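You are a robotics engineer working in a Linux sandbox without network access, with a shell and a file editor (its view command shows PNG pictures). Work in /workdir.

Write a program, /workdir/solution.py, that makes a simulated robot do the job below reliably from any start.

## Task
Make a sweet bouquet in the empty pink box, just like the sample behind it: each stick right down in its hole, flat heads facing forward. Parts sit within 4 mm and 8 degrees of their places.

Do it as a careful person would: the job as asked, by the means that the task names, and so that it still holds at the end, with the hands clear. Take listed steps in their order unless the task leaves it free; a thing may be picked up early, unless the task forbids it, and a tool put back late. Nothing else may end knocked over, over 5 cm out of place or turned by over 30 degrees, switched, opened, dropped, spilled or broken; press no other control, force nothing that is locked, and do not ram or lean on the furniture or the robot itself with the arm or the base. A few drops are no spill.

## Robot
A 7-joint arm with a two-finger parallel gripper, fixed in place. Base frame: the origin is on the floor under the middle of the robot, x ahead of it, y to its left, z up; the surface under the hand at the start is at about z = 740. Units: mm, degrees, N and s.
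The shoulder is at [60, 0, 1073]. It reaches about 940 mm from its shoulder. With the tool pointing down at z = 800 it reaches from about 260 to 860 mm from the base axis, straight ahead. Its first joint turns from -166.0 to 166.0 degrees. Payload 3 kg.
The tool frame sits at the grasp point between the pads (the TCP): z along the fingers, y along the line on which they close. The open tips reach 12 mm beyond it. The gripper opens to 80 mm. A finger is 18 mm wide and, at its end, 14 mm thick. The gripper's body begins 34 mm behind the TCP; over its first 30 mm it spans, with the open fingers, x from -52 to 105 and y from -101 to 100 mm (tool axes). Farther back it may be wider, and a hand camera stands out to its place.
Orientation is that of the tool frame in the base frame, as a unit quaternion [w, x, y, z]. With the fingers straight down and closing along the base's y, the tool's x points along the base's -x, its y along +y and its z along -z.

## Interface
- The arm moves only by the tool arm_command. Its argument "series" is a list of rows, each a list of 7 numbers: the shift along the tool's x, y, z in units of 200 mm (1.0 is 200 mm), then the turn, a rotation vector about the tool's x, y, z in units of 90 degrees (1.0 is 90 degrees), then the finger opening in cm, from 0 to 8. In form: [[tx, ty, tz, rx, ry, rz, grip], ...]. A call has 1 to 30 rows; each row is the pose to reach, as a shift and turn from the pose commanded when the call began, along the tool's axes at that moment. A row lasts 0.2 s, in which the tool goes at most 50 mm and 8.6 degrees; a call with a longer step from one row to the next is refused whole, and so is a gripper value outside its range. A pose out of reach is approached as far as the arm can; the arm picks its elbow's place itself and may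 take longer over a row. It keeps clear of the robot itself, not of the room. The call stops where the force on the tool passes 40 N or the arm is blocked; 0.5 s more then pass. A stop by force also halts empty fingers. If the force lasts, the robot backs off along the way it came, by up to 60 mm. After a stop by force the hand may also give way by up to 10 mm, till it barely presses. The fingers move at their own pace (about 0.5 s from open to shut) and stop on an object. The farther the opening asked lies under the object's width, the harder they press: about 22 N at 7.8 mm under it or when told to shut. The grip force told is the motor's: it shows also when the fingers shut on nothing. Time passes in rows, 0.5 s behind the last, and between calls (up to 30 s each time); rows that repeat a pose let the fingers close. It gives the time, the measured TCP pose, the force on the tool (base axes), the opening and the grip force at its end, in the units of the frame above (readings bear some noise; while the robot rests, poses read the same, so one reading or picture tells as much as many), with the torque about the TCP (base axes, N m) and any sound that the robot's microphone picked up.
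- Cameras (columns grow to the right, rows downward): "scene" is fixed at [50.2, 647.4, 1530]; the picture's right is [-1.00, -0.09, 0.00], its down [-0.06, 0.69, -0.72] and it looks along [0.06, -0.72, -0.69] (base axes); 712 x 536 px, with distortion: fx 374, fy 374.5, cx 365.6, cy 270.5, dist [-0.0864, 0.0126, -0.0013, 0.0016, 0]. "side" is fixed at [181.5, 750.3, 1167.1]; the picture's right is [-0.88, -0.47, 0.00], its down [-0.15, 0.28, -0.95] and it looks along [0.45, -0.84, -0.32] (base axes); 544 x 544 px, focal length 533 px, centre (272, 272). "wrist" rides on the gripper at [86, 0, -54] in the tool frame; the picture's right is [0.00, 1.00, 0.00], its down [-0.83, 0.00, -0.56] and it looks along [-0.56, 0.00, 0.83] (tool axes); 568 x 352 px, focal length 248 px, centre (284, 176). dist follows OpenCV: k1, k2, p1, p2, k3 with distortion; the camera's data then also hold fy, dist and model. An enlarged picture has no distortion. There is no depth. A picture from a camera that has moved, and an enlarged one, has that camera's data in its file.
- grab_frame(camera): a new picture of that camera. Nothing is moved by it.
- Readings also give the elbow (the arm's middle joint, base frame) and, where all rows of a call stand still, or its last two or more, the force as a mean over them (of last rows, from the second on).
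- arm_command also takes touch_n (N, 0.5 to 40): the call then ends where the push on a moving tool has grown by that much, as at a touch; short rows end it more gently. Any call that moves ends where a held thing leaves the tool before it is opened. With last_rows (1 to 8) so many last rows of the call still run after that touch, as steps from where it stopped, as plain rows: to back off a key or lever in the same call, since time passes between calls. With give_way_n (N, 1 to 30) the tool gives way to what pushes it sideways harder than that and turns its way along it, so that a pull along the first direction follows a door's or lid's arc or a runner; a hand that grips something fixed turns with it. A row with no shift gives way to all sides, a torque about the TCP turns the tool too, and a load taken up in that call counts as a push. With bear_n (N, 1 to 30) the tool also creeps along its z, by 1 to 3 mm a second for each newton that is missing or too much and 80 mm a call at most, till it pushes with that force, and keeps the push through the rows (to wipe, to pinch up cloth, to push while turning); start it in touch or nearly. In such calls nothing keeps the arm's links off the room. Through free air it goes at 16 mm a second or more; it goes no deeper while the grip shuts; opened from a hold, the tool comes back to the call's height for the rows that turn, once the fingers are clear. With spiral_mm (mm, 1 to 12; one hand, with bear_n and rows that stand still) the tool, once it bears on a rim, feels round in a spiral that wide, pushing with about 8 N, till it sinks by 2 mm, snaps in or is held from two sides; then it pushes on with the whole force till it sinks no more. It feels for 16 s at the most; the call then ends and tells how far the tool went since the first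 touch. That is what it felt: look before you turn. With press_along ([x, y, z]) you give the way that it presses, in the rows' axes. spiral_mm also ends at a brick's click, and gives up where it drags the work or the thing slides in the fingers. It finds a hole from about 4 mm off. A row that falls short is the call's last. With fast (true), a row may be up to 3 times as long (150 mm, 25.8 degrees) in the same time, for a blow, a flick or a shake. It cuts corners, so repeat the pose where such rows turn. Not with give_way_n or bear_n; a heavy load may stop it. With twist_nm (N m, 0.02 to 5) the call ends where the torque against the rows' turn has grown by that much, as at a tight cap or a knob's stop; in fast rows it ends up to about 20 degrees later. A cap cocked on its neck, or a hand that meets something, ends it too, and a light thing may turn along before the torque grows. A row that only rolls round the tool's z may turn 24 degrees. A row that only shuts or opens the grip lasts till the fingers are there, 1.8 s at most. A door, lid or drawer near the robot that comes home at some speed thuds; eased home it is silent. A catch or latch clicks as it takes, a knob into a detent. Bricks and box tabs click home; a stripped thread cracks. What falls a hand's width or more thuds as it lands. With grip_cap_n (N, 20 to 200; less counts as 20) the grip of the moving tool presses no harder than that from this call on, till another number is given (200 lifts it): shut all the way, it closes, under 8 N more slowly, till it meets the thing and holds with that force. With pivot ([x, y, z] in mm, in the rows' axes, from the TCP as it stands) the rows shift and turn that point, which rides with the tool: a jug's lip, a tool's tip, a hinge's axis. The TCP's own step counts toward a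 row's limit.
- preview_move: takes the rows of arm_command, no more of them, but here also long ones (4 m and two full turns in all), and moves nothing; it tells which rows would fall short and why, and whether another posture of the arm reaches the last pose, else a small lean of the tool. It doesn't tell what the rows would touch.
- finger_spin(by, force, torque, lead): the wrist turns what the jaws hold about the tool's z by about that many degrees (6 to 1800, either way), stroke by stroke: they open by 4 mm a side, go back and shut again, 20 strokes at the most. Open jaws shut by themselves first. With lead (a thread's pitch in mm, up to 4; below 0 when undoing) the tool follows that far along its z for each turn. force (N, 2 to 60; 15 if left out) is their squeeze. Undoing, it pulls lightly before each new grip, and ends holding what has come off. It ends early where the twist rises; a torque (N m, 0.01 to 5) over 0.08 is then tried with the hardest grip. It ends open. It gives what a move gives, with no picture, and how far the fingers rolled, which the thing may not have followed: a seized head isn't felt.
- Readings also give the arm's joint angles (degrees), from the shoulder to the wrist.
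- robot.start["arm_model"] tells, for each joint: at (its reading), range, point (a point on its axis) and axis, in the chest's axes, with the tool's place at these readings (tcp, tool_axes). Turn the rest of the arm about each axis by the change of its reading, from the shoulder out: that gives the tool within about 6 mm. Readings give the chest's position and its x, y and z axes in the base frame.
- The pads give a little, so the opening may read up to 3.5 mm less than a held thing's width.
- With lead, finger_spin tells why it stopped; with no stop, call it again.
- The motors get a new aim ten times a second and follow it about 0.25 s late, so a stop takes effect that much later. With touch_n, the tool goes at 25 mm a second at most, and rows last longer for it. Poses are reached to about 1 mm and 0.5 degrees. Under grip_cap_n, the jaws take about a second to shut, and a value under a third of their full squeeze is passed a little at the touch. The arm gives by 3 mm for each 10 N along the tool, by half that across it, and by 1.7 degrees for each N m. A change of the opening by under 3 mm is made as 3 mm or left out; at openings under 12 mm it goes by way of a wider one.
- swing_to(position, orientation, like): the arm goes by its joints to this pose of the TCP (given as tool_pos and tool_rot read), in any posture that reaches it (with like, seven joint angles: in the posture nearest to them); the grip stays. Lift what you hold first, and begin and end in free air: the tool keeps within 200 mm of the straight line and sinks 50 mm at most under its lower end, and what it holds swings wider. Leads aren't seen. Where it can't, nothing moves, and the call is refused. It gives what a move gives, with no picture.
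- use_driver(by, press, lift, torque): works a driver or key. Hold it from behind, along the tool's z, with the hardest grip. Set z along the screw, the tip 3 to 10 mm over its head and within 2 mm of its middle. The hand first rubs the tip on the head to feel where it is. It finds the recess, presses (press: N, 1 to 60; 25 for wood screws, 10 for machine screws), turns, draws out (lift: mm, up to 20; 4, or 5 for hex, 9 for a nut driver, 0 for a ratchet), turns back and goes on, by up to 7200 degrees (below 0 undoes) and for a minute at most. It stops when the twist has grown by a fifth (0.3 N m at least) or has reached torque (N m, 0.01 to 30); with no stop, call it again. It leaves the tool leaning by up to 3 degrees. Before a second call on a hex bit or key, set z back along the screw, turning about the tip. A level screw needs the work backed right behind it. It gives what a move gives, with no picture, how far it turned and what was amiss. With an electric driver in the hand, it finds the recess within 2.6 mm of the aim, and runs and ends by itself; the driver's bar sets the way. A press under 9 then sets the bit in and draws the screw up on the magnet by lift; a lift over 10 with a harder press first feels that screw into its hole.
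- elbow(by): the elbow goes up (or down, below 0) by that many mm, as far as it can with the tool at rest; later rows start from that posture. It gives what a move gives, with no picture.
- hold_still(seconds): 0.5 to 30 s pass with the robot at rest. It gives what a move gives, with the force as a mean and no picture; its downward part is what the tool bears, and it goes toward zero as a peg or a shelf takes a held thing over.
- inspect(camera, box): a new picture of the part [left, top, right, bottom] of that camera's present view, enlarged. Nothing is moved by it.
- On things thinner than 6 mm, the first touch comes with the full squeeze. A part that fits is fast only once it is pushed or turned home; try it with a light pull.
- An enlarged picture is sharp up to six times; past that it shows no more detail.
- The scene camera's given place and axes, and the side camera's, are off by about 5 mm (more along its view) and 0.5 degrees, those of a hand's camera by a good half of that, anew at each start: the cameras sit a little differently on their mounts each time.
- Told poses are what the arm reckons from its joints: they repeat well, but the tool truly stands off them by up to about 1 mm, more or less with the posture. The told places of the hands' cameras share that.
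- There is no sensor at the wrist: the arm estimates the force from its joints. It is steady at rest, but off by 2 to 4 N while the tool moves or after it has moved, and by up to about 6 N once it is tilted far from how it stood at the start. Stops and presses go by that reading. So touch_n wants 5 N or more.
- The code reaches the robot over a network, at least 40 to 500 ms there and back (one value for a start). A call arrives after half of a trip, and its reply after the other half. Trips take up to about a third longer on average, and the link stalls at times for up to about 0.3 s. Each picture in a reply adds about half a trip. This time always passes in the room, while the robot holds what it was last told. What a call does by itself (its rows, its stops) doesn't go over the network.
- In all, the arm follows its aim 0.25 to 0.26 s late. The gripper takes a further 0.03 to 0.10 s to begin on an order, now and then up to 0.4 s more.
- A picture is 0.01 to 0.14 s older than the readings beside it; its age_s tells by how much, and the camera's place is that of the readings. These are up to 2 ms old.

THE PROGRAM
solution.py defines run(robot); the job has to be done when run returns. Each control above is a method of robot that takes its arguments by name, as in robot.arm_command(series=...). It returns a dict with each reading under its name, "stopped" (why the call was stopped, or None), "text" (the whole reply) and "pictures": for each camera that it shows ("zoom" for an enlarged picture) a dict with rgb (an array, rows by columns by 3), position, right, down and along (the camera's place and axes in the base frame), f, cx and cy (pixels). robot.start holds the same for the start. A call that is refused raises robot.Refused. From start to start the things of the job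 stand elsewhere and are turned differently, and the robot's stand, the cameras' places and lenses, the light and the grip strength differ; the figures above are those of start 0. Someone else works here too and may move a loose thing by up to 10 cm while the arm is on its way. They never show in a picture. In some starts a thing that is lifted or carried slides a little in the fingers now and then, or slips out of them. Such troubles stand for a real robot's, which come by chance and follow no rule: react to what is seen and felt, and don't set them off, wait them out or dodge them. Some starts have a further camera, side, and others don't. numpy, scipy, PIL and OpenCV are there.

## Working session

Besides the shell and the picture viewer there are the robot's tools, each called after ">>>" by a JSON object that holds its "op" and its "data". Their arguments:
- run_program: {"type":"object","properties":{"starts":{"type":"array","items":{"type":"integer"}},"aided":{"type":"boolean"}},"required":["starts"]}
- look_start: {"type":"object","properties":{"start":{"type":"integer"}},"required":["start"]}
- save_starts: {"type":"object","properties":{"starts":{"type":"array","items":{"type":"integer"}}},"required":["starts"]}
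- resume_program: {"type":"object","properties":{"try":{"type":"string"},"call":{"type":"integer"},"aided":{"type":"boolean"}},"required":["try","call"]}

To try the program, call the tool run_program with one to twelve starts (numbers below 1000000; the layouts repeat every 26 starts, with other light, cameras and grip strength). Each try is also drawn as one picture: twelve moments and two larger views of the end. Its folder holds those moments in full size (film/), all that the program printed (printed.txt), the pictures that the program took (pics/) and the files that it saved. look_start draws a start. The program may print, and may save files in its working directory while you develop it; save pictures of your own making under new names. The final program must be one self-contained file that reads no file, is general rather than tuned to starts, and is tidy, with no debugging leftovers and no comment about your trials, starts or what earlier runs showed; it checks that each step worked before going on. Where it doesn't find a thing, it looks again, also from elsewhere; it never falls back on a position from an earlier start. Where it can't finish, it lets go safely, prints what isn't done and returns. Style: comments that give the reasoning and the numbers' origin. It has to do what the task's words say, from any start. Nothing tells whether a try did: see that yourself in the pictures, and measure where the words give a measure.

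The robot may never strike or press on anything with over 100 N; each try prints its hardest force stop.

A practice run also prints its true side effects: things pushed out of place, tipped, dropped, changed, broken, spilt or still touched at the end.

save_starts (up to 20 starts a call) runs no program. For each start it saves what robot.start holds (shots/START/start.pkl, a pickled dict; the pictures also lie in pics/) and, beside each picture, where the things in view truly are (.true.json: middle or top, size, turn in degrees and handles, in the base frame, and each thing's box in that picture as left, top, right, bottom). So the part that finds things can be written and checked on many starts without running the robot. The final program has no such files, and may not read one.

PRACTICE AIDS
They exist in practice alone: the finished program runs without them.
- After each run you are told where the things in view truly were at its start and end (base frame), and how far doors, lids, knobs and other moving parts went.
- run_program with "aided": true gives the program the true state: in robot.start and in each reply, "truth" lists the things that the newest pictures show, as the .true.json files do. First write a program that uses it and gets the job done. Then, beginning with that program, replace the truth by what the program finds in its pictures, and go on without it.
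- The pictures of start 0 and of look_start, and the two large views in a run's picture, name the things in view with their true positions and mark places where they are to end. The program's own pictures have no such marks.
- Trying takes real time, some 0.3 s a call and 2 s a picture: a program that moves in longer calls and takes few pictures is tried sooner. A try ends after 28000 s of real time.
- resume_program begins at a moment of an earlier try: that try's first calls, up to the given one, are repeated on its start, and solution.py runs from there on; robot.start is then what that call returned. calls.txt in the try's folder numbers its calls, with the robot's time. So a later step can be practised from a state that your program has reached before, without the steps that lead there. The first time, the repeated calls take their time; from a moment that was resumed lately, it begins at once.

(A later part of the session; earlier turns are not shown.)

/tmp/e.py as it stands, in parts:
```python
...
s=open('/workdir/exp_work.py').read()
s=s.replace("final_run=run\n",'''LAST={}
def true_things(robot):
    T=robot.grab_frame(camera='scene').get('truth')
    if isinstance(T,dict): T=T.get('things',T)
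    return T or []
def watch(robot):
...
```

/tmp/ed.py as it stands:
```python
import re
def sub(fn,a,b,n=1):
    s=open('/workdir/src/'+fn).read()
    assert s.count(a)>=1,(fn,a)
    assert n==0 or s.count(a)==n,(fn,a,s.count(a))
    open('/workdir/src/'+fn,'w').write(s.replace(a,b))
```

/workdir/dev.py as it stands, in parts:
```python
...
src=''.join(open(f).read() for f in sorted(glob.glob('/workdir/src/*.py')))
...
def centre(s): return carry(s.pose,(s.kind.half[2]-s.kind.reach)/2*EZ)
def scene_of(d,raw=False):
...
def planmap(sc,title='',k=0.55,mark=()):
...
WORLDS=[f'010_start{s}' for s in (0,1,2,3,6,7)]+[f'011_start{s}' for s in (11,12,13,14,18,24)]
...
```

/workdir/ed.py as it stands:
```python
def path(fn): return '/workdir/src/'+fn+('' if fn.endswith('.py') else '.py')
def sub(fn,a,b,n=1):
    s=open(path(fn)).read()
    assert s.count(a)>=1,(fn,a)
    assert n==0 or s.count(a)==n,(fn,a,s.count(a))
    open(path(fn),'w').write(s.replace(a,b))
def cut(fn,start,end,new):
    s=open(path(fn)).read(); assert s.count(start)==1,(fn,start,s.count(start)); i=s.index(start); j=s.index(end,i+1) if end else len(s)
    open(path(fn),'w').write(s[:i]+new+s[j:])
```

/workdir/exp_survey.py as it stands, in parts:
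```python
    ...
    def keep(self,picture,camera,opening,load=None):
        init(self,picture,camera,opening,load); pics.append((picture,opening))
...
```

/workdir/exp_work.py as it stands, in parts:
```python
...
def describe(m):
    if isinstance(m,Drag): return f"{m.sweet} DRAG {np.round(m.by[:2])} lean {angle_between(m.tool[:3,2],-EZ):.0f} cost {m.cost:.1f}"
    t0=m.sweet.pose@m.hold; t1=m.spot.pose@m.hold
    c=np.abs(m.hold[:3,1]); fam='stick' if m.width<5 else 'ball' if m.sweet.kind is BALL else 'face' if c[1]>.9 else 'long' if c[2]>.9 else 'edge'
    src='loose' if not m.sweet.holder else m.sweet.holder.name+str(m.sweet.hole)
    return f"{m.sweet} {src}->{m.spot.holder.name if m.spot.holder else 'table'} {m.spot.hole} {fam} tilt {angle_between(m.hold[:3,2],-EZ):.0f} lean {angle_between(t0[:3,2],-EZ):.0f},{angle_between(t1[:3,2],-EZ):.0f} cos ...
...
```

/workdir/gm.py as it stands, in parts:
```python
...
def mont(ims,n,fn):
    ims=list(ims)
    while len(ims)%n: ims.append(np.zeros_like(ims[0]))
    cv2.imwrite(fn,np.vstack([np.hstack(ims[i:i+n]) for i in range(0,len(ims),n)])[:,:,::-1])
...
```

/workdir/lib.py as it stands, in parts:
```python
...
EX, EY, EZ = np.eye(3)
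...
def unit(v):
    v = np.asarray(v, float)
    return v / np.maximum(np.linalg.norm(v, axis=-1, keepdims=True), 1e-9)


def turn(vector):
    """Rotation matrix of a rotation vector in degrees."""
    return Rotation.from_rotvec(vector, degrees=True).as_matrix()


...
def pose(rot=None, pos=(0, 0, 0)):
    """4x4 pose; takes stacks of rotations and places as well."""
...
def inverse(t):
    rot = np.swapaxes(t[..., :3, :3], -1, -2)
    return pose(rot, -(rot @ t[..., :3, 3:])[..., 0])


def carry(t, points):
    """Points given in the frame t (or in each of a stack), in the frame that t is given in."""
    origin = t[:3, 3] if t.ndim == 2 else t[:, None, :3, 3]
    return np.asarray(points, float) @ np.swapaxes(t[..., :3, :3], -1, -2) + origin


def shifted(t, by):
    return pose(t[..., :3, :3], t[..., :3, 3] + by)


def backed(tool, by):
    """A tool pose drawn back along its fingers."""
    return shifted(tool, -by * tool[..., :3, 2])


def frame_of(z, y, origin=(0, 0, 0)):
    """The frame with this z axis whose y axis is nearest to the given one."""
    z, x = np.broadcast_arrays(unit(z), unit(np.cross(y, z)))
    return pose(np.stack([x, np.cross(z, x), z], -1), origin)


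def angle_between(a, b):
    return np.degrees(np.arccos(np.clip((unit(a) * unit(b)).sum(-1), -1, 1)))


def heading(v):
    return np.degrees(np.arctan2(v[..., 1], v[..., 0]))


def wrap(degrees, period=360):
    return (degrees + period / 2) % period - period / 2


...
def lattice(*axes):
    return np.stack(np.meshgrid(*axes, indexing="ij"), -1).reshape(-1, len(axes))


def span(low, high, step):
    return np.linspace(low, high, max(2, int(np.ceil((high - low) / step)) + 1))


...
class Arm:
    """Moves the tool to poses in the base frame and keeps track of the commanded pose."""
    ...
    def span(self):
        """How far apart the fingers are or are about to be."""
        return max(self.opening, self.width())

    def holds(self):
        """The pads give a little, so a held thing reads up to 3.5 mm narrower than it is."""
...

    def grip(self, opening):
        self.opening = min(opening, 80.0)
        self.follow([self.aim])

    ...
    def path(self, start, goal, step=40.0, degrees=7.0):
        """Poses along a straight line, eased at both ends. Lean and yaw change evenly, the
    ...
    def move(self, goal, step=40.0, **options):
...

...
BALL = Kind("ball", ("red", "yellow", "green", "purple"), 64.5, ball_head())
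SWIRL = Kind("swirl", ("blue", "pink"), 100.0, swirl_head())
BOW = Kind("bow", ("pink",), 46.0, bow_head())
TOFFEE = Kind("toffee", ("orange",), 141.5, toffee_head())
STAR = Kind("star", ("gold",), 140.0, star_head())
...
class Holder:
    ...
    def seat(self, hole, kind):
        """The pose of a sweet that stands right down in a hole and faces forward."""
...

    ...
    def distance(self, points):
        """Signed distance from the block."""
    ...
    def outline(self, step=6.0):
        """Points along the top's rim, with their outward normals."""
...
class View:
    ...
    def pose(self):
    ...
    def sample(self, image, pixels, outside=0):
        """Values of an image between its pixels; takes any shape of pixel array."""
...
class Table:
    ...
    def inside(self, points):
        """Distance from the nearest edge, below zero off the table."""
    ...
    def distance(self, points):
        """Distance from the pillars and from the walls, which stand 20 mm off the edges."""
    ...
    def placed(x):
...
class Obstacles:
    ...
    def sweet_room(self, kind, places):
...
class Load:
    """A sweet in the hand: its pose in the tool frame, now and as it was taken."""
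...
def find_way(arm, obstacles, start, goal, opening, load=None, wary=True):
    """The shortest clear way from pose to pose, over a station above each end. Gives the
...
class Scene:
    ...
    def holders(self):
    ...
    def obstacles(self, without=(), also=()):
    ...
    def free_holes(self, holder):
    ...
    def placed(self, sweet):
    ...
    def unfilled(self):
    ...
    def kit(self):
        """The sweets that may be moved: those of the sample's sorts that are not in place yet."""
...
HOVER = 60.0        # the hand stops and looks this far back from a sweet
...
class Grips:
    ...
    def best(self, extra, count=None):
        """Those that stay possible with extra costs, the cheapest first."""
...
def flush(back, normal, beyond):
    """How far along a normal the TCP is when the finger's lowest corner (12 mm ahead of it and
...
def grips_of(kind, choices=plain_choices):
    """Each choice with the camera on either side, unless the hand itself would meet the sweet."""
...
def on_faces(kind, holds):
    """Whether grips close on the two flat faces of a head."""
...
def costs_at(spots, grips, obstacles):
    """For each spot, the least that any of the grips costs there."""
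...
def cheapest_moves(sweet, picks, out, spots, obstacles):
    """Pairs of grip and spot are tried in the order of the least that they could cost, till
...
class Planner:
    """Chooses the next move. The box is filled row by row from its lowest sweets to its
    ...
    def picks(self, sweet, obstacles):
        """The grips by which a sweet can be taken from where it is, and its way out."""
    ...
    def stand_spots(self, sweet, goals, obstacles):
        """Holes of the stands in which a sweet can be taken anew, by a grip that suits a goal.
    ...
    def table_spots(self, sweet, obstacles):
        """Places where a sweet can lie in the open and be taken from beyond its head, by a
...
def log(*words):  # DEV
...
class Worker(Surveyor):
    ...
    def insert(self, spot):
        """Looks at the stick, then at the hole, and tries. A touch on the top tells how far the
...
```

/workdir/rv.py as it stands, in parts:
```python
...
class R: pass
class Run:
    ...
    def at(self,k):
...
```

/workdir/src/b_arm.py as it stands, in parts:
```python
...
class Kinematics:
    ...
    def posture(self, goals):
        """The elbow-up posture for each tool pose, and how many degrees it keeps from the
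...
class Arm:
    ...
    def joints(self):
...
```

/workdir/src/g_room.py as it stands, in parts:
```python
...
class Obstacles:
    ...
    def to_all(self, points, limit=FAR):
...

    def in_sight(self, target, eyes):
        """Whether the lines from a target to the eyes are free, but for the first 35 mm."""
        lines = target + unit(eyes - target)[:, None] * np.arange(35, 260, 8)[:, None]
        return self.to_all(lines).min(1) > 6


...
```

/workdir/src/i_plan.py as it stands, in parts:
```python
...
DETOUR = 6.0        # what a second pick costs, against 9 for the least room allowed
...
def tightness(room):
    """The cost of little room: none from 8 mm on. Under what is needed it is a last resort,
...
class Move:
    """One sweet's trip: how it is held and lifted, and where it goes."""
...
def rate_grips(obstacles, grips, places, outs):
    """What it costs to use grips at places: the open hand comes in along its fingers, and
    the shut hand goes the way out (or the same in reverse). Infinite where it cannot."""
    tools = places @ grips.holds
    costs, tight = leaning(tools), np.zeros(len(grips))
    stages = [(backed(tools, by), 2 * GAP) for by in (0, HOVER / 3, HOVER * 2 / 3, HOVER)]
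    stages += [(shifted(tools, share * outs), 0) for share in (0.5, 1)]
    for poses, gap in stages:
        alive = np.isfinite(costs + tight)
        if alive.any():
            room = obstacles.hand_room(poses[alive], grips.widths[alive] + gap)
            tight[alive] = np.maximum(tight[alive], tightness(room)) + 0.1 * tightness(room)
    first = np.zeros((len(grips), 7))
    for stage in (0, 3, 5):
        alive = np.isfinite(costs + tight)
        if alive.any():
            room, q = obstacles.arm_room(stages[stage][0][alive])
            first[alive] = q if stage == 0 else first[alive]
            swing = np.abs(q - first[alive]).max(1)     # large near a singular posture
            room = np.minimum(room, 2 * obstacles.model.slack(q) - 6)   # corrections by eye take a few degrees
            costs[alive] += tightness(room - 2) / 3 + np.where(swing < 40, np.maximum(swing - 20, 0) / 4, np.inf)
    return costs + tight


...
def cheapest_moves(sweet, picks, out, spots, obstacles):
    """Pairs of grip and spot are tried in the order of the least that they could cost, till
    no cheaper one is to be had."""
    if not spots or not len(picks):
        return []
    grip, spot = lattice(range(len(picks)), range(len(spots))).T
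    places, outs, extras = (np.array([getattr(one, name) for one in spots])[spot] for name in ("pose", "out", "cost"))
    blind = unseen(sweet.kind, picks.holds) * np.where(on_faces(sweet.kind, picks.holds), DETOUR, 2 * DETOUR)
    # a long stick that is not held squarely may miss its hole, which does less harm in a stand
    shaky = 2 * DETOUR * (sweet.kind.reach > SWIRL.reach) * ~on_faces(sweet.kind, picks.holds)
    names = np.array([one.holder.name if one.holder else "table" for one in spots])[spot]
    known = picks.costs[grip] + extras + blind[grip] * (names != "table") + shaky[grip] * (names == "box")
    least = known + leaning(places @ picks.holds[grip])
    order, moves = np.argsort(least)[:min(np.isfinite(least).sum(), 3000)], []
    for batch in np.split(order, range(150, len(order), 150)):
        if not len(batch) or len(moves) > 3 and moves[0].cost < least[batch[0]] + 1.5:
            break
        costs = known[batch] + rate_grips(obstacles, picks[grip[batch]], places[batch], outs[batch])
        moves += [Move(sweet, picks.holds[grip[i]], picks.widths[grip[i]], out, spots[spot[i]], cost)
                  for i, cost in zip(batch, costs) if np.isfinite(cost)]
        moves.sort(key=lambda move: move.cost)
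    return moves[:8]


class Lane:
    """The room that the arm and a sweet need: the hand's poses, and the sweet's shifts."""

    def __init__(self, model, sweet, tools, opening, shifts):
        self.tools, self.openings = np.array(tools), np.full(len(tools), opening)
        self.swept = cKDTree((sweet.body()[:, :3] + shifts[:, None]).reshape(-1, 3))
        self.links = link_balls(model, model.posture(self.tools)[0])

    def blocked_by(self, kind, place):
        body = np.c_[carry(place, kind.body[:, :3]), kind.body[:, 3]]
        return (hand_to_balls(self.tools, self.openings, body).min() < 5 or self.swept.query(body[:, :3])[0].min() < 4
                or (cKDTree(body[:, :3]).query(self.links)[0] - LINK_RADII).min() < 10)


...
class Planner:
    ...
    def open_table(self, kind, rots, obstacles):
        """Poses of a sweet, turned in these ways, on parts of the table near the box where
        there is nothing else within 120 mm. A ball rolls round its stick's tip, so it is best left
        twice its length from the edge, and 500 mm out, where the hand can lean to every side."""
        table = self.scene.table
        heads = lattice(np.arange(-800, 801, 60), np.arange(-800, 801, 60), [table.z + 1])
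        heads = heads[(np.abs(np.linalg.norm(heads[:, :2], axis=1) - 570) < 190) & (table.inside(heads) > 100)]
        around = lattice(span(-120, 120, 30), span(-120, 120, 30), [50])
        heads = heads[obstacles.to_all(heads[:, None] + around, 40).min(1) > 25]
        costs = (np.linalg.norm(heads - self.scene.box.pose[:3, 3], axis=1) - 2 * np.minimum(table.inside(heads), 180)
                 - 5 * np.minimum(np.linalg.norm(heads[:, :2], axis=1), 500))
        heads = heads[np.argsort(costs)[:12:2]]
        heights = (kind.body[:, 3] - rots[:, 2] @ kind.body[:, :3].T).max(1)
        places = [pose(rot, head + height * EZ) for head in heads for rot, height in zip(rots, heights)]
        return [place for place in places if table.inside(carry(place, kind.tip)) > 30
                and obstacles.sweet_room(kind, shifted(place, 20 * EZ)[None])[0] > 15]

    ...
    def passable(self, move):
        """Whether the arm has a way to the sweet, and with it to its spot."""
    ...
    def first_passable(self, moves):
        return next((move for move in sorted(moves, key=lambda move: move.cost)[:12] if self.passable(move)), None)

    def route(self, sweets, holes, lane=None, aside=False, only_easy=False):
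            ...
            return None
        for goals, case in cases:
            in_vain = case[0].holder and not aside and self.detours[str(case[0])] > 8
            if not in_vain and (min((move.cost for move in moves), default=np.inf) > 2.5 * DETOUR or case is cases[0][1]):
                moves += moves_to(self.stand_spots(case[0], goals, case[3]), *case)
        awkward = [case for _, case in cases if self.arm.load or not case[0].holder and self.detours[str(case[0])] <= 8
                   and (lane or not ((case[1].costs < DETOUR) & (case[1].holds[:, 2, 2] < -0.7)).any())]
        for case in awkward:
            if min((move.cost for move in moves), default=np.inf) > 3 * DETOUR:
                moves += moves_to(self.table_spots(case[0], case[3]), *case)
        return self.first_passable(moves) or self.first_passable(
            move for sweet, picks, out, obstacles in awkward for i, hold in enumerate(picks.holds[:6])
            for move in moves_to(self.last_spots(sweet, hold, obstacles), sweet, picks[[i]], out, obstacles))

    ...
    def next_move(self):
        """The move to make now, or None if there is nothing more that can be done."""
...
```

```bash
cd /workdir && cat > t1.py <<'E'
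from rv import *
r=Run('033_start24',False)
for k in (12,13,14):
    S=r.at(k); P=S.planner; sc=S.scene
    b=[s for s in sc.sweets if s.kind is BOW][0]; print('#',k,b.pose.round(2),dict(P.detours))
    ob=sc.obstacles([b]); picks,out=P.picks(b,ob); print('out',out,len(picks))
    for g in range(min(len(picks),6)):
        h=picks.holds[g]; print('  ',round(picks.costs[g],1),'w',picks.widths[g].round(),'tilt',angle_between(h[:3,2],-EZ).round(),'lean',angle_between((b.pose@h)[:3,2],-EZ).round(),h[:3,3])
    goals=P.goals(b,[0],ob); print(' goals',len(goals),costs_at(goals,grips_of(b.kind).best(0,150),ob).min(initial=np.inf),costs_at(goals,grips_of(b.kind).best(0,60),ob).min(initial=np.inf))
    sp=P.stand_spots(b,goals,ob); print(' stand spots',len(sp),sorted({(round(s.cost),s.hole) for s in sp})[:5])
    if len(picks): print(' ',[describe(m) for m in cheapest_moves(b,picks,out,sp,ob)][:2])
    sp=P.table_spots(b,ob); print(' table spots',len(sp),sorted({(round(s.cost),*s.pose[:2,3].round().tolist()) for s in sp})[:8])
E
python3 t1.py; tail -42 runs/033_start24/log.txt | grep -v "TRUE\|check" | cut -c1-150
```

```text
# 12 [[  0.2  -0.   -1.  336.7]
 [ -1.    0.   -0.2 210.3]
 [  0.    1.   -0.  748.2]
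 [  0.    0.    0.    1. ]] {'pink swirl': 4, 'pink bow': 3, 'green ball': 0, 'red ball': 0, 'yellow ball': 3, 'blue swirl': 1, 'orange toffee': 6, 'gold star': 2}
out [ 0.  0. 52.] 120
   6.7 w 45.0 tilt 50.0 lean 40.0 [ 0.  10.5  0. ]
   6.9 w 45.0 tilt 60.0 lean 30.0 [ 0.  10.4  0. ]
   7.9 w 45.0 tilt 90.0 lean 0.0 [0.  7.5 0. ]
   7.9 w 45.0 tilt 90.0 lean 0.0 [0.  7.5 0. ]
   8.2 w 45.0 tilt 100.0 lean 10.0 [0.  8.9 0. ]
   8.2 w 45.0 tilt 100.0 lean 10.0 [0.  8.9 0. ]
 goals 2 7.441433942428925 7.441433942428925
 stand spots 180 [(24, 0), (24, 1), (24, 2), (24, 3), (24, 4)]
  []
 table spots 52 [(37, -80.0, 640.0), (37, -20.0, 580.0), (37, -20.0, 700.0), (37, 340.0, 220.0), (38, -80.0, 640.0), (38, -20.0, 580.0)]
# 13 [[  0.2  -0.   -1.  337.5]
 [ -1.   -0.   -0.2 209.3]
 [ -0.    1.   -0.  748.2]
 [  0.    0.    0.    1. ]] {'pink swirl': 4, 'pink bow': 3, 'green ball': 0, 'red ball': 0, 'yellow ball': 3, 'blue swirl': 1, 'orange toffee': 6, 'gold star': 2}
out [ 0.  0. 52.] 120
   6.8 w 45.0 tilt 50.0 lean 40.0 [ 0.  10.5  0. ]
   6.9 w 45.0 tilt 60.0 lean 30.0 [ 0.  10.4  0. ]
   7.9 w 45.0 tilt 90.0 lean 0.0 [0.  7.5 0. ]
   7.9 w 45.0 tilt 90.0 lean 0.0 [0.  7.5 0. ]
   8.2 w 45.0 tilt 100.0 lean 10.0 [0.  8.9 0. ]
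   8.2 w 45.0 tilt 100.0 lean 10.0 [0.  8.9 0. ]
 goals 2 7.437290476150374 7.437290476150374
 stand spots 182 [(24, 0), (24, 1), (24, 2), (24, 3), (24, 4)]
  []
 table spots 52 [(37, -80.0, 640.0), (37, -20.0, 580.0), (37, -20.0, 700.0), (37, 340.0, 220.0), (38, -80.0, 640.0), (38, -20.0, 580.0)]
# 14 [[ -0.5  -0.1   0.9 -80. ]
 [  0.9  -0.1   0.5 639.2]
 [  0.    1.    0.1 750.8]
 [  0.    0.    0.    1. ]] {'pink swirl': 4, 'pink bow': 4, 'green ball': 0, 'red ball': 0, 'yellow ball': 3, 'blue swirl': 1, 'orange toffee': 6, 'gold star': 2}
out [ 0.  0. 52.] 120
   4.9 w 45.0 tilt 40.0 lean 46.0 [ 0.  10.1  0. ]
   5.1 w 45.0 tilt 50.0 lean 36.0 [ 0.  10.5  0. ]
   5.3 w 45.0 tilt 60.0 lean 26.0 [ 0.  10.4  0. ]
   5.6 w 45.0 tilt 70.0 lean 16.0 [0.  9.9 0. ]
   5.6 w 45.0 tilt 70.0 lean 16.0 [0.  9.9 0. ]
   5.9 w 45.0 tilt 80.0 lean 6.0 [0.  8.9 0. ]
 goals 2 7.437290476150374 7.437290476150374
 stand spots 182 [(27, 0), (27, 1), (27, 2), (27, 3), (27, 4)]
  ['pink bow loose->stand 0 edge tilt 40 lean 46,40 cost 34.5', 'pink bow loose->stand 2 edge tilt 40 lean 46,40 cost 34.5']
 table spots 52 [(43, -80.0, 640.0), (43, -20.0, 580.0), (43, -20.0, 700.0), (43, 340.0, 220.0), (44, -80.0, 640.0), (44, -20.0, 580.0)]
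#18 call 954 pic 101 plan 3s pink bow stand2->box 0 edge tilt 30 lean 31,30 cost 9.2
   holder True [0.9 1.6] 0.4
   sight 68.4 [-0.2 -0.1  0. ] [-0.2  0.2  0.1]
   shut True 45.1 45.0 [-1.8  0.7 -0.4] [-0.2  0.3 -0. ]
   load False turn [0. 0. 0.] tip [0. 0. 0.] w 45.1 at [ 0. 40.  0.]
   holder True [-0.2  0.5] 0.0
   down 0.2 True [-1.  -0.8 -0.1]
   sight 60.5 [-0.1 -0.  -0. ] [ 0.   0.1 -0.2]
#19 call 977 pic 108 plan 0s
The bouquet is made: 15 sweets stand as in the sample.
```

```bash
cd /workdir && cat > t1.py <<'E'
from rv import *
r=Run('033_start24',False)
S=r.at(12); P=S.planner; sc=S.scene; arm=S.arm
b=[s for s in sc.sweets if s.kind is BOW][0]
ob=sc.obstacles([b]); picks,out=P.picks(b,ob)
t=time.time(); ms=cheapest_moves(b,picks,out,P.table_spots(b,ob),ob); print(time.time()-t)
for m in ms[:8]:
    start=shifted(b.pose@m.hold,m.out); goal=shifted(m.spot.pose@m.hold,m.spot.out); load=Load(b,inverse(m.hold),m.width); hover=backed(b.pose@m.hold,HOVER)
    print(describe(m),m.spot.pose[:2,3],find_way(arm,ob,start,goal,m.width,load) is not None,find_way(arm,sc.obstacles(),arm.aim,hover,m.width+8) is not None,arm.model.posture(hover[None]))
print(arm.joints(),arm.aim.round(2),arm.model.posture(arm.aim[None]))
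sp=P.stand_spots(b,P.goals(b,[0],ob),ob); t=time.time(); ms=cheapest_moves(b,picks,out,sp,ob); print(time.time()-t)
E
python3 t1.py; sed -n 1,122p src/b_arm.py
```

```text
0.24331426620483398
pink bow loose->table None edge tilt 50 lean 40,40 cost 43.9 [-80. 640.] True False (array([[  49.8,    3.5,   -5. ,  166.7, -138.7,   32. ,   -9.7]]), array([7.3]))
pink bow loose->table None edge tilt 50 lean 40,40 cost 43.9 [-80. 640.] True False (array([[  49.8,    3.5,   -5. ,  166.7, -138.7,   32. ,   -9.7]]), array([7.3]))
pink bow loose->table None edge tilt 50 lean 40,40 cost 43.9 [-80. 640.] True False (array([[  49.8,    3.5,   -5. ,  166.7, -138.7,   32. ,   -9.7]]), array([7.3]))
pink bow loose->table None edge tilt 50 lean 40,40 cost 43.9 [340. 220.] False False (array([[  49.8,    3.5,   -5. ,  166.7, -138.7,   32. ,   -9.7]]), array([7.3]))
pink bow loose->table None edge tilt 50 lean 40,40 cost 43.9 [340. 220.] False False (array([[  49.8,    3.5,   -5. ,  166.7, -138.7,   32. ,   -9.7]]), array([7.3]))
pink bow loose->table None edge tilt 50 lean 40,40 cost 43.9 [340. 220.] False False (array([[  49.8,    3.5,   -5. ,  166.7, -138.7,   32. ,   -9.7]]), array([7.3]))
pink bow loose->table None edge tilt 50 lean 40,40 cost 43.9 [-80. 640.] True False (array([[  49.8,    3.5,   -5. ,  166.7, -138.7,   32. ,   -9.7]]), array([7.3]))
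pink bow loose->table None edge tilt 50 lean 40,40 cost 43.9 [340. 220.] True False (array([[  49.8,    3.5,   -5. ,  166.7, -138.7,   32. ,   -9.7]]), array([7.3]))
[  17.3  -11.    32.8  149.2  -18.2    3.4 -188. ] [[   0.1    0.9    0.5  390.1]
 [   0.9   -0.3    0.4  418.3]
 [   0.5    0.4   -0.8 1039.6]
 [   0.     0.     0.     1. ]] (array([[  43. ,   -9. ,    4.4,  147.2,  -38.5,    6.1, -172.9]]), array([26.8]))
0.7186212539672852

# ---------------------------------------------------------------- the arm

class Kinematics:
    """The arm's model as the robot tells it, for many postures at once."""

    def __init__(self, start):
        model = start["arm_model"]
        chest = pose(np.array(start["chest axes"]).T, start["chest position"])
        self.at = np.array(model["at"])
        self.low, self.high = np.array(model["range"]).T
        self.points = carry(chest, model["point"])
        self.axes = unit(np.array(model["axis"]) @ chest[:3, :3].T)
        self.tool = chest @ pose(np.array(model["tool_axes"]).T, model["tcp"])
        self.cross = [np.cross(np.eye(3), axis) for axis in self.axes]

    def forward(self, q):
        """Tool poses, and a point on and the direction of each joint's axis."""
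        rot, pos = np.tile(np.eye(3), (len(q), 1, 1)), np.zeros((len(q), 3))
        points, axes = [], []
        for i, k in enumerate(self.cross):
            a = np.radians(q[:, i] - self.at[i])[:, None, None]
            points.append(rot @ self.points[i] + pos)
            axes.append(rot @ self.axes[i])
            rot = rot @ (np.eye(3) + np.sin(a) * k + (1 - np.cos(a)) * (k @ k))
            pos = points[-1] - rot @ self.points[i]
        return pose(rot, pos) @ self.tool, np.stack(points, 1), np.stack(axes, 1)

    def solve(self, goals, q, steps=4):
        """Damped steps from the postures q toward the goals. All but the last two also
        unroll the upper arm, which lifts the elbow. Gives the postures and what is left."""
        q = np.array(q, float)
        for step in range(steps + 1):
            tool, points, axes = self.forward(q)
            spin = turn_of(goals[:, :3, :3] @ np.swapaxes(tool[:, :3, :3], 1, 2))
            miss = np.c_[(goals - tool)[:, :3, 3] / 300, np.radians(spin)]
            if step == steps:
                return q, 300 * np.linalg.norm(miss, axis=1)
            jac = np.concatenate([np.cross(axes, tool[:, None, :3, 3] - points) / 300, axes], 2)
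            pull = np.zeros_like(q)
            pull[:, 2] = -0.1 * np.radians(q[:, 2]) * (step < steps - 2)
            normal = np.swapaxes(jac, 1, 2) @ jac + 1e-3 * np.eye(6)
            rest = miss - (pull[:, None] @ jac)[:, 0]
            change = np.degrees(pull + (jac @ np.linalg.solve(normal, rest[..., None]))[..., 0])
            change /= np.maximum(1, np.abs(change).max(1, keepdims=True) / 25)
            q = np.clip(q + change, self.low, self.high)

    def posture(self, goals):
        """The elbow-up posture for each tool pose, and how many degrees it keeps from the
        joints' limits (below zero where the pose is out of reach)."""
        bearing = heading(goals[:, :3, 3] - 210 * goals[:, :3, 2] - self.points[0])
        roll = bearing - lean_and_yaw(goals[:, :3, :3])[1]
        middle = (self.low[6] + self.high[6]) / 2
        q = np.tile([0.0, 20, 0, 105, 0, 55, 0], (len(goals), 1))
        q[:, 0], q[:, 6] = bearing, middle + wrap(roll - middle)
        q, miss = self.solve(goals, q, 14)
        return q, np.where(miss < 1, self.slack(q), -1)

    def slack(self, q):
        """The degrees left to the nearest limit. The arm is stretched with its elbow at 27."""
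        return np.minimum(np.minimum(q - self.low, self.high - q).min(1), q[:, 3] - 27)

    def track(self, q, goals):
        """The postures in which the robot passes these poses from the posture q on, or None if
        it falls short. It takes the least joint steps, so its elbow wanders."""
        postures = [q]
        for goal in goals:
            q, miss = self.solve(goal[None], postures[-1][None], 2)
            if miss[0] > 3:
                return None
            postures.append(q[0])
        return np.array(postures[1:])


class Arm:
    """Moves the tool to poses in the base frame and keeps track of the commanded pose."""

    def __init__(self, robot):
        self.robot = robot
        self.model = Kinematics(robot.start)
        self.reading = robot.start
        self.aim = self.measured()
        self.opening = 80.0
        self.load = None

    def measured(self):
        w, x, y, z = self.reading["tool_rot"]
        return pose(Rotation.from_quat([x, y, z, w]).as_matrix(), self.reading["tool_pos"])

    def joints(self):
        return np.array(self.reading["joint angles"], float)

    def width(self):
        return self.reading["gripper_width"]

    def span(self):
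        """How far apart the fingers are or are about to be."""
        return max(self.opening, self.width())

    def holds(self):
        """The pads give a little, so a held thing reads up to 3.5 mm narrower than it is."""
        return bool(self.load) and max(self.load.width - 4, 1) < self.width() < self.load.width + 4

    def grip(self, opening):
        self.opening = min(opening, 80.0)
        self.follow([self.aim])

    def rows(self, poses):
        local = inverse(self.aim) @ np.asarray(poses)
        grip = np.full(len(local), self.opening / 10)
        return np.c_[local[:, :3, 3] / 200, turn_of(local[:, :3, :3]) / 90, grip].tolist()

    def path(self, start, goal, step=40.0, degrees=7.0):
        """Poses along a straight line, eased at both ends. Lean and yaw change evenly, the
        yaw that way round which keeps the last joint inside its range."""
        ends = np.array([start, goal])
        lean, yaw = lean_and_yaw(ends[:, :3, :3])
        change = wrap(yaw[1] - yaw[0])
        shift = goal[:3, 3] - start[:3, 3]
        if np.abs(turn_of(start[:3, :3].T @ goal[:3, :3])).max() > 5 or np.linalg.norm(shift) > 80:
            q = self.model.posture(ends)[0]
            wanted = (q[1, 0] - q[0, 0]) - (q[1, 6] - q[0, 6])
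```

```bash
cd /workdir && cat > e1.py <<'E'
from ed import *
f='i_plan.py'
cut(f,"    order, moves = np.argsort(least)[:min(","class Lane:",'''    least, costs = least.reshape(len(picks), -1), np.full((len(picks), len(spots)), np.inf)
    each = max(3, 12 // len(picks))
    for count in range(80):
        kept = np.sort(costs, 1)[:, :each]
        least[least + 1.5 > kept[:, -1:]] = np.inf
        batch, found = np.argsort(least, None)[:min(np.isfinite(least).sum(), 150)], np.isfinite(kept[:, 0]).sum()
        if not len(batch) or found and count >= 20 or found > 3 and kept.min() < least.min() + 1.5:
            break
        costs.flat[batch] = known[batch] + rate_grips(obstacles, picks[grip[batch]], places[batch], outs[batch])
        least.flat[batch] = np.inf
    moves = [Move(sweet, picks.holds[i], picks.widths[i], out, spots[j], costs[i, j])
             for i in range(len(picks)) for j in np.argsort(costs[i])[:each] if np.isfinite(costs[i, j])]
    return sorted(moves, key=lambda move: move.cost)[:12]


''')
sub(f,'''    no cheaper one is to be had."""''','''    no cheaper one is to be had. Several grips are kept, as the arm may have no way to the best."""''')
sub(f,'''            costs[alive] += tightness(room - 2) / 3 + np.where(swing < 40, np.maximum(swing - 20, 0) / 4, np.inf)
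''','''            costs[alive] += tightness(room - 2) / 3 + np.where(swing < 40, np.maximum(swing - 20, 0) / 4, np.inf)
            costs[alive] += np.maximum(np.abs(q[:, 4]) - 115, 0) / 20       # a wrist bent backward is hard to get to
''')
sub(f,"key=lambda move: move.cost)[:12] if self.passable(move))","key=lambda move: move.cost)[:24] if self.passable(move))")
E
python3 e1.py; cat > t1.py <<'E'
from rv import *
for d,ks in (('034_start128',(0,8,29,44)),('033_start24',(12,13,14)),('032_start24',(1,13,14))):
  r=Run(d,False)
  for k in ks:
    S=r.at(k); P=S.planner; sc=S.scene; t=time.time()
    m=P.next_move(); print(d,k,m and describe(m),m and not isinstance(m,Drag) and m.spot.pose[:2,3],round(time.time()-t))
E
python3 t1.py; mkdir -p v/ps_old; cp v/ps/*.txt v/ps_old/; ls runs | grep -v "^0[01]" | tr '\n' ' '; ls runs/0{27,28,29,31,34}*/states.pkl | wc -l
```

```text
034_start128 0 gold star stand2->stand 4 face tilt 0 lean 2,0 cost 6.0 [645.8 264.1] 7
034_start128 8 yellow ball loose->table None ball tilt 90 lean 1,0 cost 18.3 [340. 220.] 3
034_start128 29 yellow ball loose->stand 0 ball tilt 90 lean 7,90 cost 24.9 [191.9 638.2] 3
034_start128 44 orange toffee DRAG [-141.   51.] lean 30 cost 51.4 False 6
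033_start24 12 pink bow loose->table None edge tilt 90 lean 0,0 cost 45.1 [-20. 700.] 6
033_start24 13 pink bow loose->table None edge tilt 90 lean 0,0 cost 45.1 [-20. 700.] 6
033_start24 14 pink bow loose->stand 0 edge tilt 40 lean 46,40 cost 34.5 [550.6 265.2] 3
032_start24 1 pink swirl stand5->stand 1 face tilt 0 lean 2,0 cost 9.0 [687.3 309.7] 6
032_start24 13 pink swirl stand5->box 7 face tilt 0 lean 1,4 cost 0.0 [511.1 442.8] 17
032_start24 14 pink swirl DRAG [ 120. -208.] lean 10 cost 58.9 False 7
020_start1 021_start1 022_start1 023_start0 024_start0 025_start0 026_start11 026_start7 027_start106 027_start107 027_start108 027_start109 028_start110 028_start111 028_start112 028_start113 028_start114 028_start116 028_start117 028_start118 029_start111 029_start112 029_start119 029_start120 029_start121 029_start122 029_start123 030_start123 031_start110 031_start115 031_start124 031_start125 031_start126 031_start127 032_start10 032_start14 032_start2 032_start24 033_start24 034_start104 034_start105 034_start128 034_start129 29
```

```bash
cd /workdir && cat > t1.py <<'E'
from dev import *
for n,d in enumerate(WORLDS):
    sc,W=scene_of(d); F=sc.sample.pose; Fi=inverse(F)
    def rel(h): p=Fi@h.pose; return f"({p[0,3]:.0f},{p[1,3]:.0f},{wrap(heading(p[:3,0]),360 if h is sc.box else 180):.0f})"
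    st=sorted(sc.stands,key=lambda h:(Fi@h.pose)[0,3])
    L=[]
    for s in sc.sweets:
        if not s.holder:
            c=centre(s); h=min(st,key=lambda h:h.distance(c)); L.append(f"{s.kind.name[:2]}{st.index(h)} {h.distance(c):.0f} z{s.pose[2,3]-sc.table.z:.0f}/{s.pose[2,2]:.1f}")
    print(n,'base',carry(Fi,(0,0,0))[:2].round(),'box',rel(sc.box),*[rel(h) for h in st],'|','; '.join(L))
E
python3 t1.py
```

```text
0 base [ 323. -822.] box (256,-290,50) (-10,-295,15) (539,-176,7) | sw1 94 z6/-0.0; sw1 68 z6/-0.0
1 base [ 157. -911.] box (184,-346,-58) (-90,-279,-6) (429,-340,-9) | ba1 25 z14/-0.0; ba1 124 z14/-0.0; sw0 55 z6/-0.0
2 base [ 163. -873.] box (124,-225,168) (-156,-270,5) (362,-273,-2) | sw0 49 z9/0.0; to1 81 z7/-0.0; ba1 108 z14/0.2; to0 8 z7/-0.0; to0 34 z68/-0.0
3 base [ 321. -868.] box (317,-261,-82) (-13,-236,-0) (507,-191,11) | sw1 103 z6/-0.0; sw1 28 z42/-0.0; ba1 127 z14/-0.0; to1 42 z7/-0.0
4 base [  54. -906.] box (94,-289,-150) (-177,-260,-17) (342,-344,-10) | ba1 61 z14/-0.0; sw1 10 z6/-0.0; to0 78 z7/-0.0; to1 127 z7/-0.0
5 base [ 253. -974.] box (122,-230,-72) (-105,-280,3) (412,-249,6) | sw1 62 z9/0.0; ba1 44 z14/-0.0; ba1 25 z14/0.0
6 base [  95. -982.] box (168,-370,98) (-116,-299,0) (408,-351,-4) | sw1 31 z9/0.0; ba1 92 z14/-0.0; sw0 30 z49/-0.4
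7 base [ 246. -974.] box (222,-352,12) (-57,-335,3) (463,-314,1) | ba1 54 z14/0.0; ba1 23 z14/0.2; to0 5 z7/-0.0; sw1 24 z100/1.0; to0 63 z7/-0.0
8 base [ 246. -987.] box (153,-273,-82) (-110,-333,8) (408,-262,6) | ba1 69 z14/-0.0; sw1 26 z6/-0.0; sw0 6 z42/-0.0; to0 51 z7/-0.0
9 base [ 284. -971.] box (298,-262,139) (2,-288,5) (536,-230,13) | sw0 6 z42/-0.0; sw1 36 z6/0.0; to0 68 z7/-0.0; to1 81 z7/0.0
10 base [  67. -865.] box (180,-313,-56) (-76,-253,-7) (439,-311,-9) | ba1 37 z14/0.0; sw1 24 z100/1.0
11 base [-104. -910.] box (106,-286,102) (-192,-247,-6) (352,-303,-7) | ba1 82 z14/-0.0; sw1 55 z6/-0.0; to0 27 z7/0.0; to1 25 z7/-0.0; sw1 43 z21/0.2
12 base [ -98. -855.] box (103,-214,-5) (-132,-236,-12) (371,-314,-9) | ba1 25 z14/-0.0; to1 13 z7/-0.0; to0 210 z7/-0.0
13 base [-350. -816.] box (74,-331,-54) (-168,-223,-30) (274,-482,-31) | sw0 93 z6/-0.0; sw1 74 z6/-0.0; sw1 14 z57/0.6; ba1 140 z14/0.0; to1 77 z7/-0.0
14 base [-290. -841.] box (9,-315,-24) (-234,-174,-33) (226,-450,-23) | to1 148 z7/-0.0; to0 64 z7/-0.0
15 base [  89. -922.] box (129,-292,-133) (-166,-261,-4) (381,-291,-5) | ba1 32 z14/0.0; to1 81 z7/-0.0
16 base [ -26. -834.] box (188,-313,-133) (-95,-213,-10) (418,-309,-13) | sw1 80 z6/-0.0; sw0 115 z6/-0.0; ba1 122 z14/-0.0
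17 base [-126. -955.] box (87,-314,92) (-191,-231,-11) (330,-323,-11) | ba1 60 z14/0.0; sw0 20 z6/-0.0
18 base [ 130. -873.] box (218,-252,-133) (-66,-252,6) (455,-281,-5) | ba1 161 z14/-0.2; ba1 31 z14/0.0; to1 28 z43/-0.0
19 base [-136. -875.] box (143,-283,157) (-148,-233,-16) (373,-409,-19) | sw0 15 z42/-0.0; sw1 78 z6/0.0; ba1 94 z14/0.0; ba1 37 z14/-0.0; to1 29 z7/0.0; to0 40 z7/-0.0
20 base [-269. -959.] box (27,-382,143) (-201,-229,-15) (297,-425,-24) | ba1 77 z14/0.0; to0 60 z7/-0.0
21 base [ 360. -933.] box (256,-253,-62) (-52,-296,5) (498,-268,4) | sw1 12 z42/-0.0; to0 4 z7/-0.0; sw1 35 z6/-0.0; ba1 26 z14/-0.0; to1 129 z7/-0.0; ba1 63 z14/0.0
22 base [-373. -807.] box (47,-371,-136) (-188,-192,-39) (265,-483,-31) | ba1 27 z14/-0.0; to1 38 z7/-0.0; ba1 31 z14/-0.0
23 base [  125. -1008.] box (164,-328,12) (-91,-310,4) (421,-296,5) | sw1 44 z6/-0.0; to1 89 z7/-0.0; ba1 48 z14/0.0; sw1 24 z100/1.0
24 base [ 208. -956.] box (155,-297,-115) (-100,-340,4) (406,-287,10) | sw1 132 z6/-0.0; ba1 31 z14/-0.0; to1 28 z11/-0.2; ba1 60 z14/0.0; to0 59 z7/0.0; bo0 38 z12/0.1
25 base [ 253. -857.] box (252,-210,-149) (-30,-208,7) (500,-189,3) | ba1 38 z14/0.0; to1 129 z7/-0.0; ba1 84 z14/-0.0
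```

```bash
cd /workdir && cat > ps2.py <<'E'
"""ps2.py q|v SRC...   SRC = run dir (state 0) | layout number | rSEED (random layout)"""
import sys; sys.path.insert(0,'/workdir')
from rv import *
def world(n):
    sc,W=scene_of(WORLDS[n]); r=R(); r.start=W['start']; arm=Arm(r); arm.aim=W['aim']; arm.robot=None; return Planner(arm,sc)
def random_world(seed):
    rng=np.random.default_rng(seed); P=world(seed%26); sc=P.scene; front=sc.sample.pose[:3,1]
    for s in sc.sweets:
        if not s.holder:
            row={BALL:-1,SWIRL:0,BOW:0}.get(s.kind,1)
            c=[(abs((h.pose[:3,:3]@h.holes[k,:3,3])@h.pose[:3,1]*np.sign(h.pose[:3,1]@front)-61.7*row)+20*((k%3==1)!=(s.kind is BOW)),i,k) for i,h in enumerate(sc.stands) for k in sc.free_holes(h)]
            _,i,k=min(c); s.holder,s.hole=sc.stands[i],k; s.pose=s.holder.seat(k,s.kind)
    b0=sc.box.pose
    for _ in range(200):
        p=pose(turn(rng.uniform(0,360)*EZ),b0[:3,3]+(*rng.uniform(-40,40,2),0)); rim=carry(p,sc.box.outline()[0])-20*EZ
        if min(o.distance(rim).min() for o in sc.holders() if o is not sc.box)>8 and sc.table.distance(rim).min()>8: sc.box.pose=p; break
    right=max(sc.stands,key=lambda h:h.pose[:3,3]@sc.sample.pose[:3,0]); kit=[s for s in sc.sweets if s.colour!='purple']
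    w=np.array([{BALL:1 if s.holder is right else .1,SWIRL:1 if s.holder is right else .5,TOFFEE:1 if s.holder is right else .6,STAR:.1,BOW:.15}[s.kind] for s in kit])
    loose=[kit[i] for i in rng.choice(len(kit),rng.integers(2,7),False,w/w.sum())]
    for s in loose: sc.sweets.remove(s)
    for s in loose:
        ob=sc.obstacles(); home=s.holder; ontop=rng.random()<.13 and s.kind is not BALL
        for it in range(4000):
            ontop=ontop and it<1500
            rot=frame_of(turn(rng.uniform(0,360)*EZ)@EX,EZ)[:3,:3]; xy=s.pose[:2,3]+rng.normal(0,75,2)
            p=pose(rot,(*xy,sc.table.z+36*ontop+s.kind.half[1]+.3))
            if ontop and home.distance(p[:3,3]-20*EZ)>-5: continue
            if ob.sweet_room(s.kind,shifted(p,.5*EZ)[None])[0]>0 and np.linalg.norm(xy)<930 and min(sc.table.inside(p[:3,3]),sc.table.inside(carry(p,s.kind.tip)))>25: break
        s.pose,s.holder,s.hole=p,None,None; sc.sweets.append(s)
    return P
def source(src):
    if src.isdigit(): return world(int(src))
    if src[0]=='r': return random_world(int(src[1:]))
    P=Run(src,False).at(0).planner; P.arm.robot=None; return P
def apply(P,m,rng):
    sc,arm,s=P.scene,P.arm,m.sweet
    if isinstance(m,Drag):
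        s.pose=m.place; P.detours[str(s)]+=1; arm.aim=shifted(m.tool,m.by+HOVER*EZ); return
    if s.holder and (s.holder,s.hole)==(m.spot.holder,m.spot.hole): P.rightings[s.hole]+=1; s.fault=0
    else:
        P.emptied[s.hole]+=s.holder is sc.box; P.detours[str(s)]+=m.spot.holder is not sc.box
        s.fault=1.1*(s.kind is not BALL and not on_faces(s.kind,m.hold))
    s.pose,s.holder,s.hole=m.spot.pose,m.spot.holder,m.spot.hole; arm.aim=backed(s.pose@m.hold,HOVER)
    if not s.holder:
        s.pose=frame_of(unit(s.pose[:3,2]*(1,1,0)+1e-6*EX),EZ*(1 if s.pose[2,1]>=0 else -1),(*s.pose[:2,3],sc.table.z+s.kind.half[1]+.3))
        if s.kind is BALL: t=carry(s.pose,s.kind.tip); s.pose=pose(turn(rng.normal(0,15)*EZ),t)@pose(pos=-t)@s.pose
def simstate2(src,k):
    P=pickle.load(open(f'/workdir/v/ps/{src}.pkl','rb')); tb=P[0]; Q=pickle.loads(P[1][k]); Q.scene.table=tb; return Q
def sim(src,verbose):
    P=source(src); sc,arm=P.scene,P.arm; T=time.time(); n=0; log=[]; rng=np.random.default_rng(1); keep=[]; worst=0
    while n<60 and time.time()-T<800:
        t=time.time(); arm.reading={'joint angles':arm.model.posture(arm.aim[None])[0][0]}
        tb=sc.table; sc.table=None; keep.append(pickle.dumps(P)); sc.table=tb
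        m=P.next_move()
        if not m: break
        log.append(f'{n:2d} '+describe(m)+f' {time.time()-t:.0f}s'); n+=1; apply(P,m,rng)
    pickle.dump((sc.table,keep),open(f'/workdir/v/ps/{src}.pkl','wb'))
    if sc.unfilled(): log.append(f'STUCK {sc.unfilled()} '+str([(str(s),s.holder and s.holder.name,s.pose[:3,3].round().tolist(),len(P.picks(s,sc.obstacles([s]))[0])) for s in sc.kit()]))
    print('==',src,n,'moves',round(time.time()-T),'s','drags',sum('DRAG' in l for l in log),'table',sum('->table' in l for l in log),'emptied',sum(P.emptied.values()),'unsquared',[s.hole for s in sc.sweets if s.fault>1 and sc.placed(s)],'STUCK'*bool(sc.unfilled()))
    for l in log: print('  ',l)
if __name__=='__main__':
    for s in sys.argv[1:]: sim(s,True); sys.stdout.flush()
E
cat > pa.sh <<'E'
#!/bin/bash
# pa.sh SRC... : plan simulation (ps2.py), two at a time; full logs in v/ps/SRC.txt
cd /workdir; python3 -c "import dev"; mkdir -p v/ps
printf '%s\n' "$@" | DEV_NOBUILD=1 OMP_NUM_THREADS=1 xargs -P2 -I{} sh -c "python3 ps2.py {} > v/ps/{}.txt 2>&1"
for n in "$@"; do grep -h "^==\|STUCK \|Error" v/ps/$n.txt | cut -c1-220; done
E
chmod +x pa.sh; rm -f v/ps/*.pkl
cat > t1.py <<'E'
from ps2 import *
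mont([planmap(random_world(k).scene,f'r{k}',0.45) for k in range(6)],3)
E
python3 t1.py; ./pa.sh 034_start128 24; cat v/ps/034_start128.txt
```

```text
== 034_start128 31 moves 97 s drags 2 table 4 emptied 0 unsquared [0] 
== 24 32 moves 107 s drags 2 table 4 emptied 0 unsquared [0] 
== 034_start128 31 moves 97 s drags 2 table 4 emptied 0 unsquared [0] 
    0 gold star stand2->stand 4 face tilt 0 lean 2,0 cost 6.0 7s
    1 pink swirl DRAG [-28.  10.] lean 20 cost 32.0 3s
    2 pink swirl loose->stand 2 edge tilt 66 lean 40,66 cost 18.9 2s
    3 green ball stand8->box 3 ball tilt 15 lean 15,16 cost 0.5 2s
    4 red ball stand2->box 1 ball tilt 15 lean 15,7 cost 0.5 2s
    5 yellow ball stand0->box 2 ball tilt 15 lean 15,8 cost 0.5 2s
    6 red ball loose->stand 0 ball tilt 90 lean 3,90 cost 13.1 3s
    7 red ball stand0->box 5 ball tilt 15 lean 15,25 cost 0.5 1s
    8 yellow ball loose->table None ball tilt 90 lean 1,0 cost 18.2 3s
    9 yellow ball loose->stand 2 ball tilt 45 lean 45,45 cost 14.2 3s
   10 yellow ball stand2->box 4 ball tilt 15 lean 15,13 cost 0.5 1s
   11 gold star stand7->stand 1 face tilt 0 lean 2,0 cost 9.0 12s
   12 pink bow loose->table None edge tilt 70 lean 9,20 cost 33.4 10s
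   13 blue swirl stand5->box 6 edge tilt 15 lean 14,19 cost 2.1 6s
   14 blue swirl box6->box 6 face tilt 0 lean 12,12 cost 0.0 0s
   15 pink swirl stand3->box 7 face tilt 0 lean 1,4 cost 0.0 6s
   16 orange toffee DRAG [-120.    0.] lean 30 cost 68.9 3s
   17 orange toffee loose->stand 0 long tilt 90 lean 10,90 cost 26.4 2s
   18 blue swirl stand5->box 9 face tilt 15 lean 15,27 cost 0.5 1s
   19 pink swirl stand2->stand 2 edge tilt 30 lean 30,30 cost 14.5 2s
   20 pink swirl stand2->box 8 face tilt 0 lean 0,4 cost 0.0 1s
   21 gold star stand4->box 10 face tilt 0 lean 0,17 cost 0.0 2s
   22 orange toffee stand8->box 11 face tilt 0 lean 1,9 cost 0.0 2s
   23 gold star stand1->box 14 face tilt 0 lean 0,17 cost 0.0 1s
   24 orange toffee stand0->box 12 face tilt 0 lean 0,2 cost 0.0 2s
   25 orange toffee loose->box 13 stick tilt 90 lean 14,90 cost 24.3 3s
   26 orange toffee box13->box 13 face tilt 0 lean 9,9 cost 0.0 0s
   27 pink bow loose->table None edge tilt 50 lean 40,40 cost 31.4 4s
   28 pink bow loose->table None edge tilt 50 lean 40,40 cost 37.4 4s
   29 pink bow loose->stand 8 edge tilt 70 lean 20,70 cost 40.7 4s
   30 pink bow stand8->box 0 edge tilt 45 lean 45,45 cost 12.0 3s
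```

View /workdir/v/a.png

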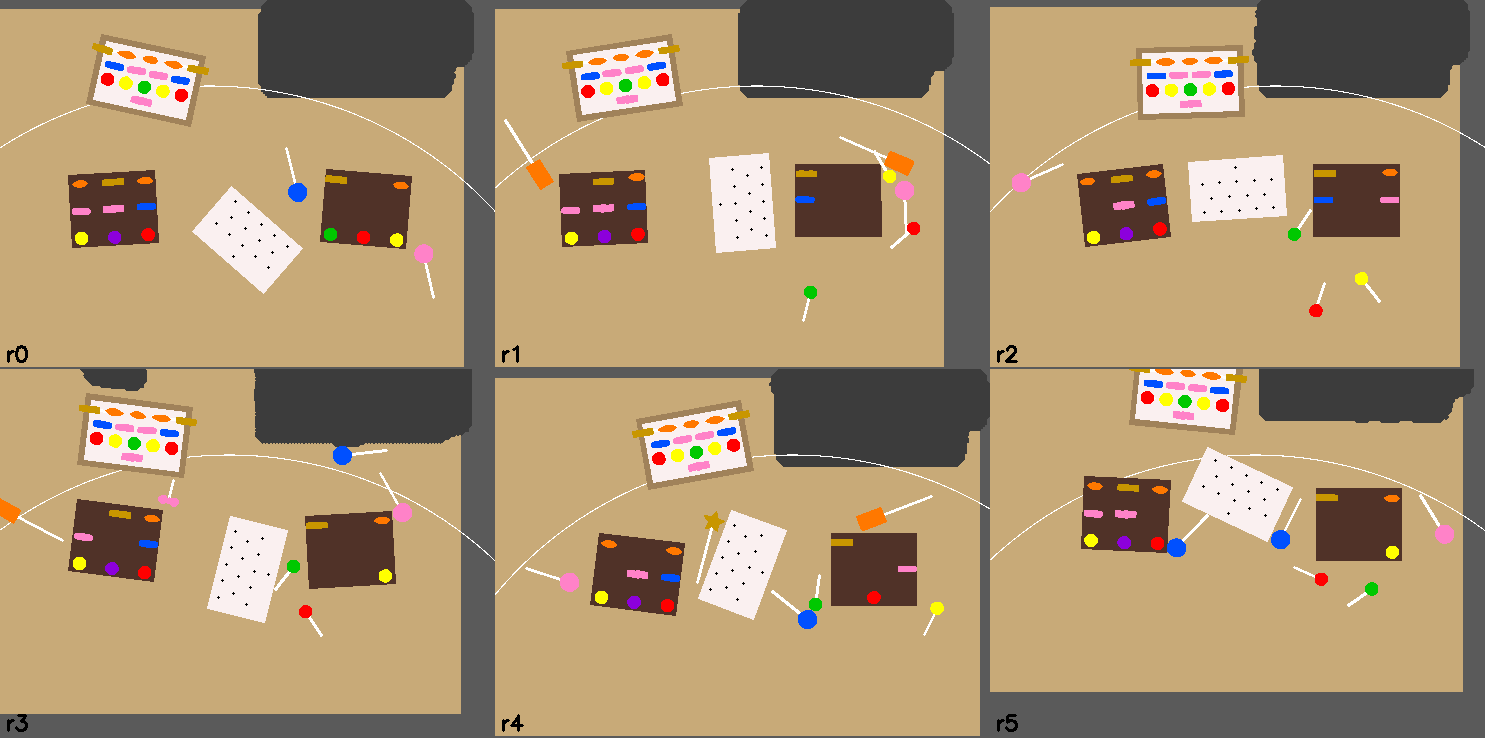

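```bash
cd /workdir && cat > e1.py <<'E'
from ed import *
f='i_plan.py'
sub(f,'''        around = lattice(span(-120, 120, 30), span(-120, 120, 30), [50])
        heads = heads[obstacles.to_all(heads[:, None] + around, 40).min(1) > 25]
''','''        heads = heads[obstacles.in_the_open(heads)]
''')
sub(f,'''on parts of the table near the box where
        there is nothing else within 120 mm. A ball rolls round its stick's tip, so it is best left
        twice its length from the edge, and 500 mm out, where the hand can lean to every side."""''','''on open parts of the table near the box. A ball
        rolls round its stick's tip, so it is best left twice its length from the edge, and 500 mm
        out, where the hand can lean to every side."""''')
sub(f,'''            if min((move.cost for move in moves), default=np.inf) > 3 * DETOUR:
''','''            limit = 99 if case[3].in_the_open(case[0].pose[:3, 3]) and not self.arm.load else 3
            if min((move.cost for move in moves), default=np.inf) > limit * DETOUR:
''')
sub('g_room.py','''    def in_sight(self''','''    def in_the_open(self, points):
        """Whether nothing stands higher than a lying sweet within 120 mm of these points."""
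        around = lattice(span(-120, 120, 30), span(-120, 120, 30), [self.table.z + 50])
        return self.to_all((points * (1, 1, 0))[..., None, :] + around, 40).min(-1) > 25

    def in_sight(self''')
E
python3 e1.py; (./pa.sh $(seq 0 25) > v/pa_known.txt 2>&1; ./pa.sh $(seq -f "r%g" 0 25) > v/pa_r0.txt 2>&1; cat v/pa_known.txt v/pa_r0.txt)
```

```text
Still running in the background as job /tmp/bash_jobs.1000/12fac20c50ad (pid 2547).
```

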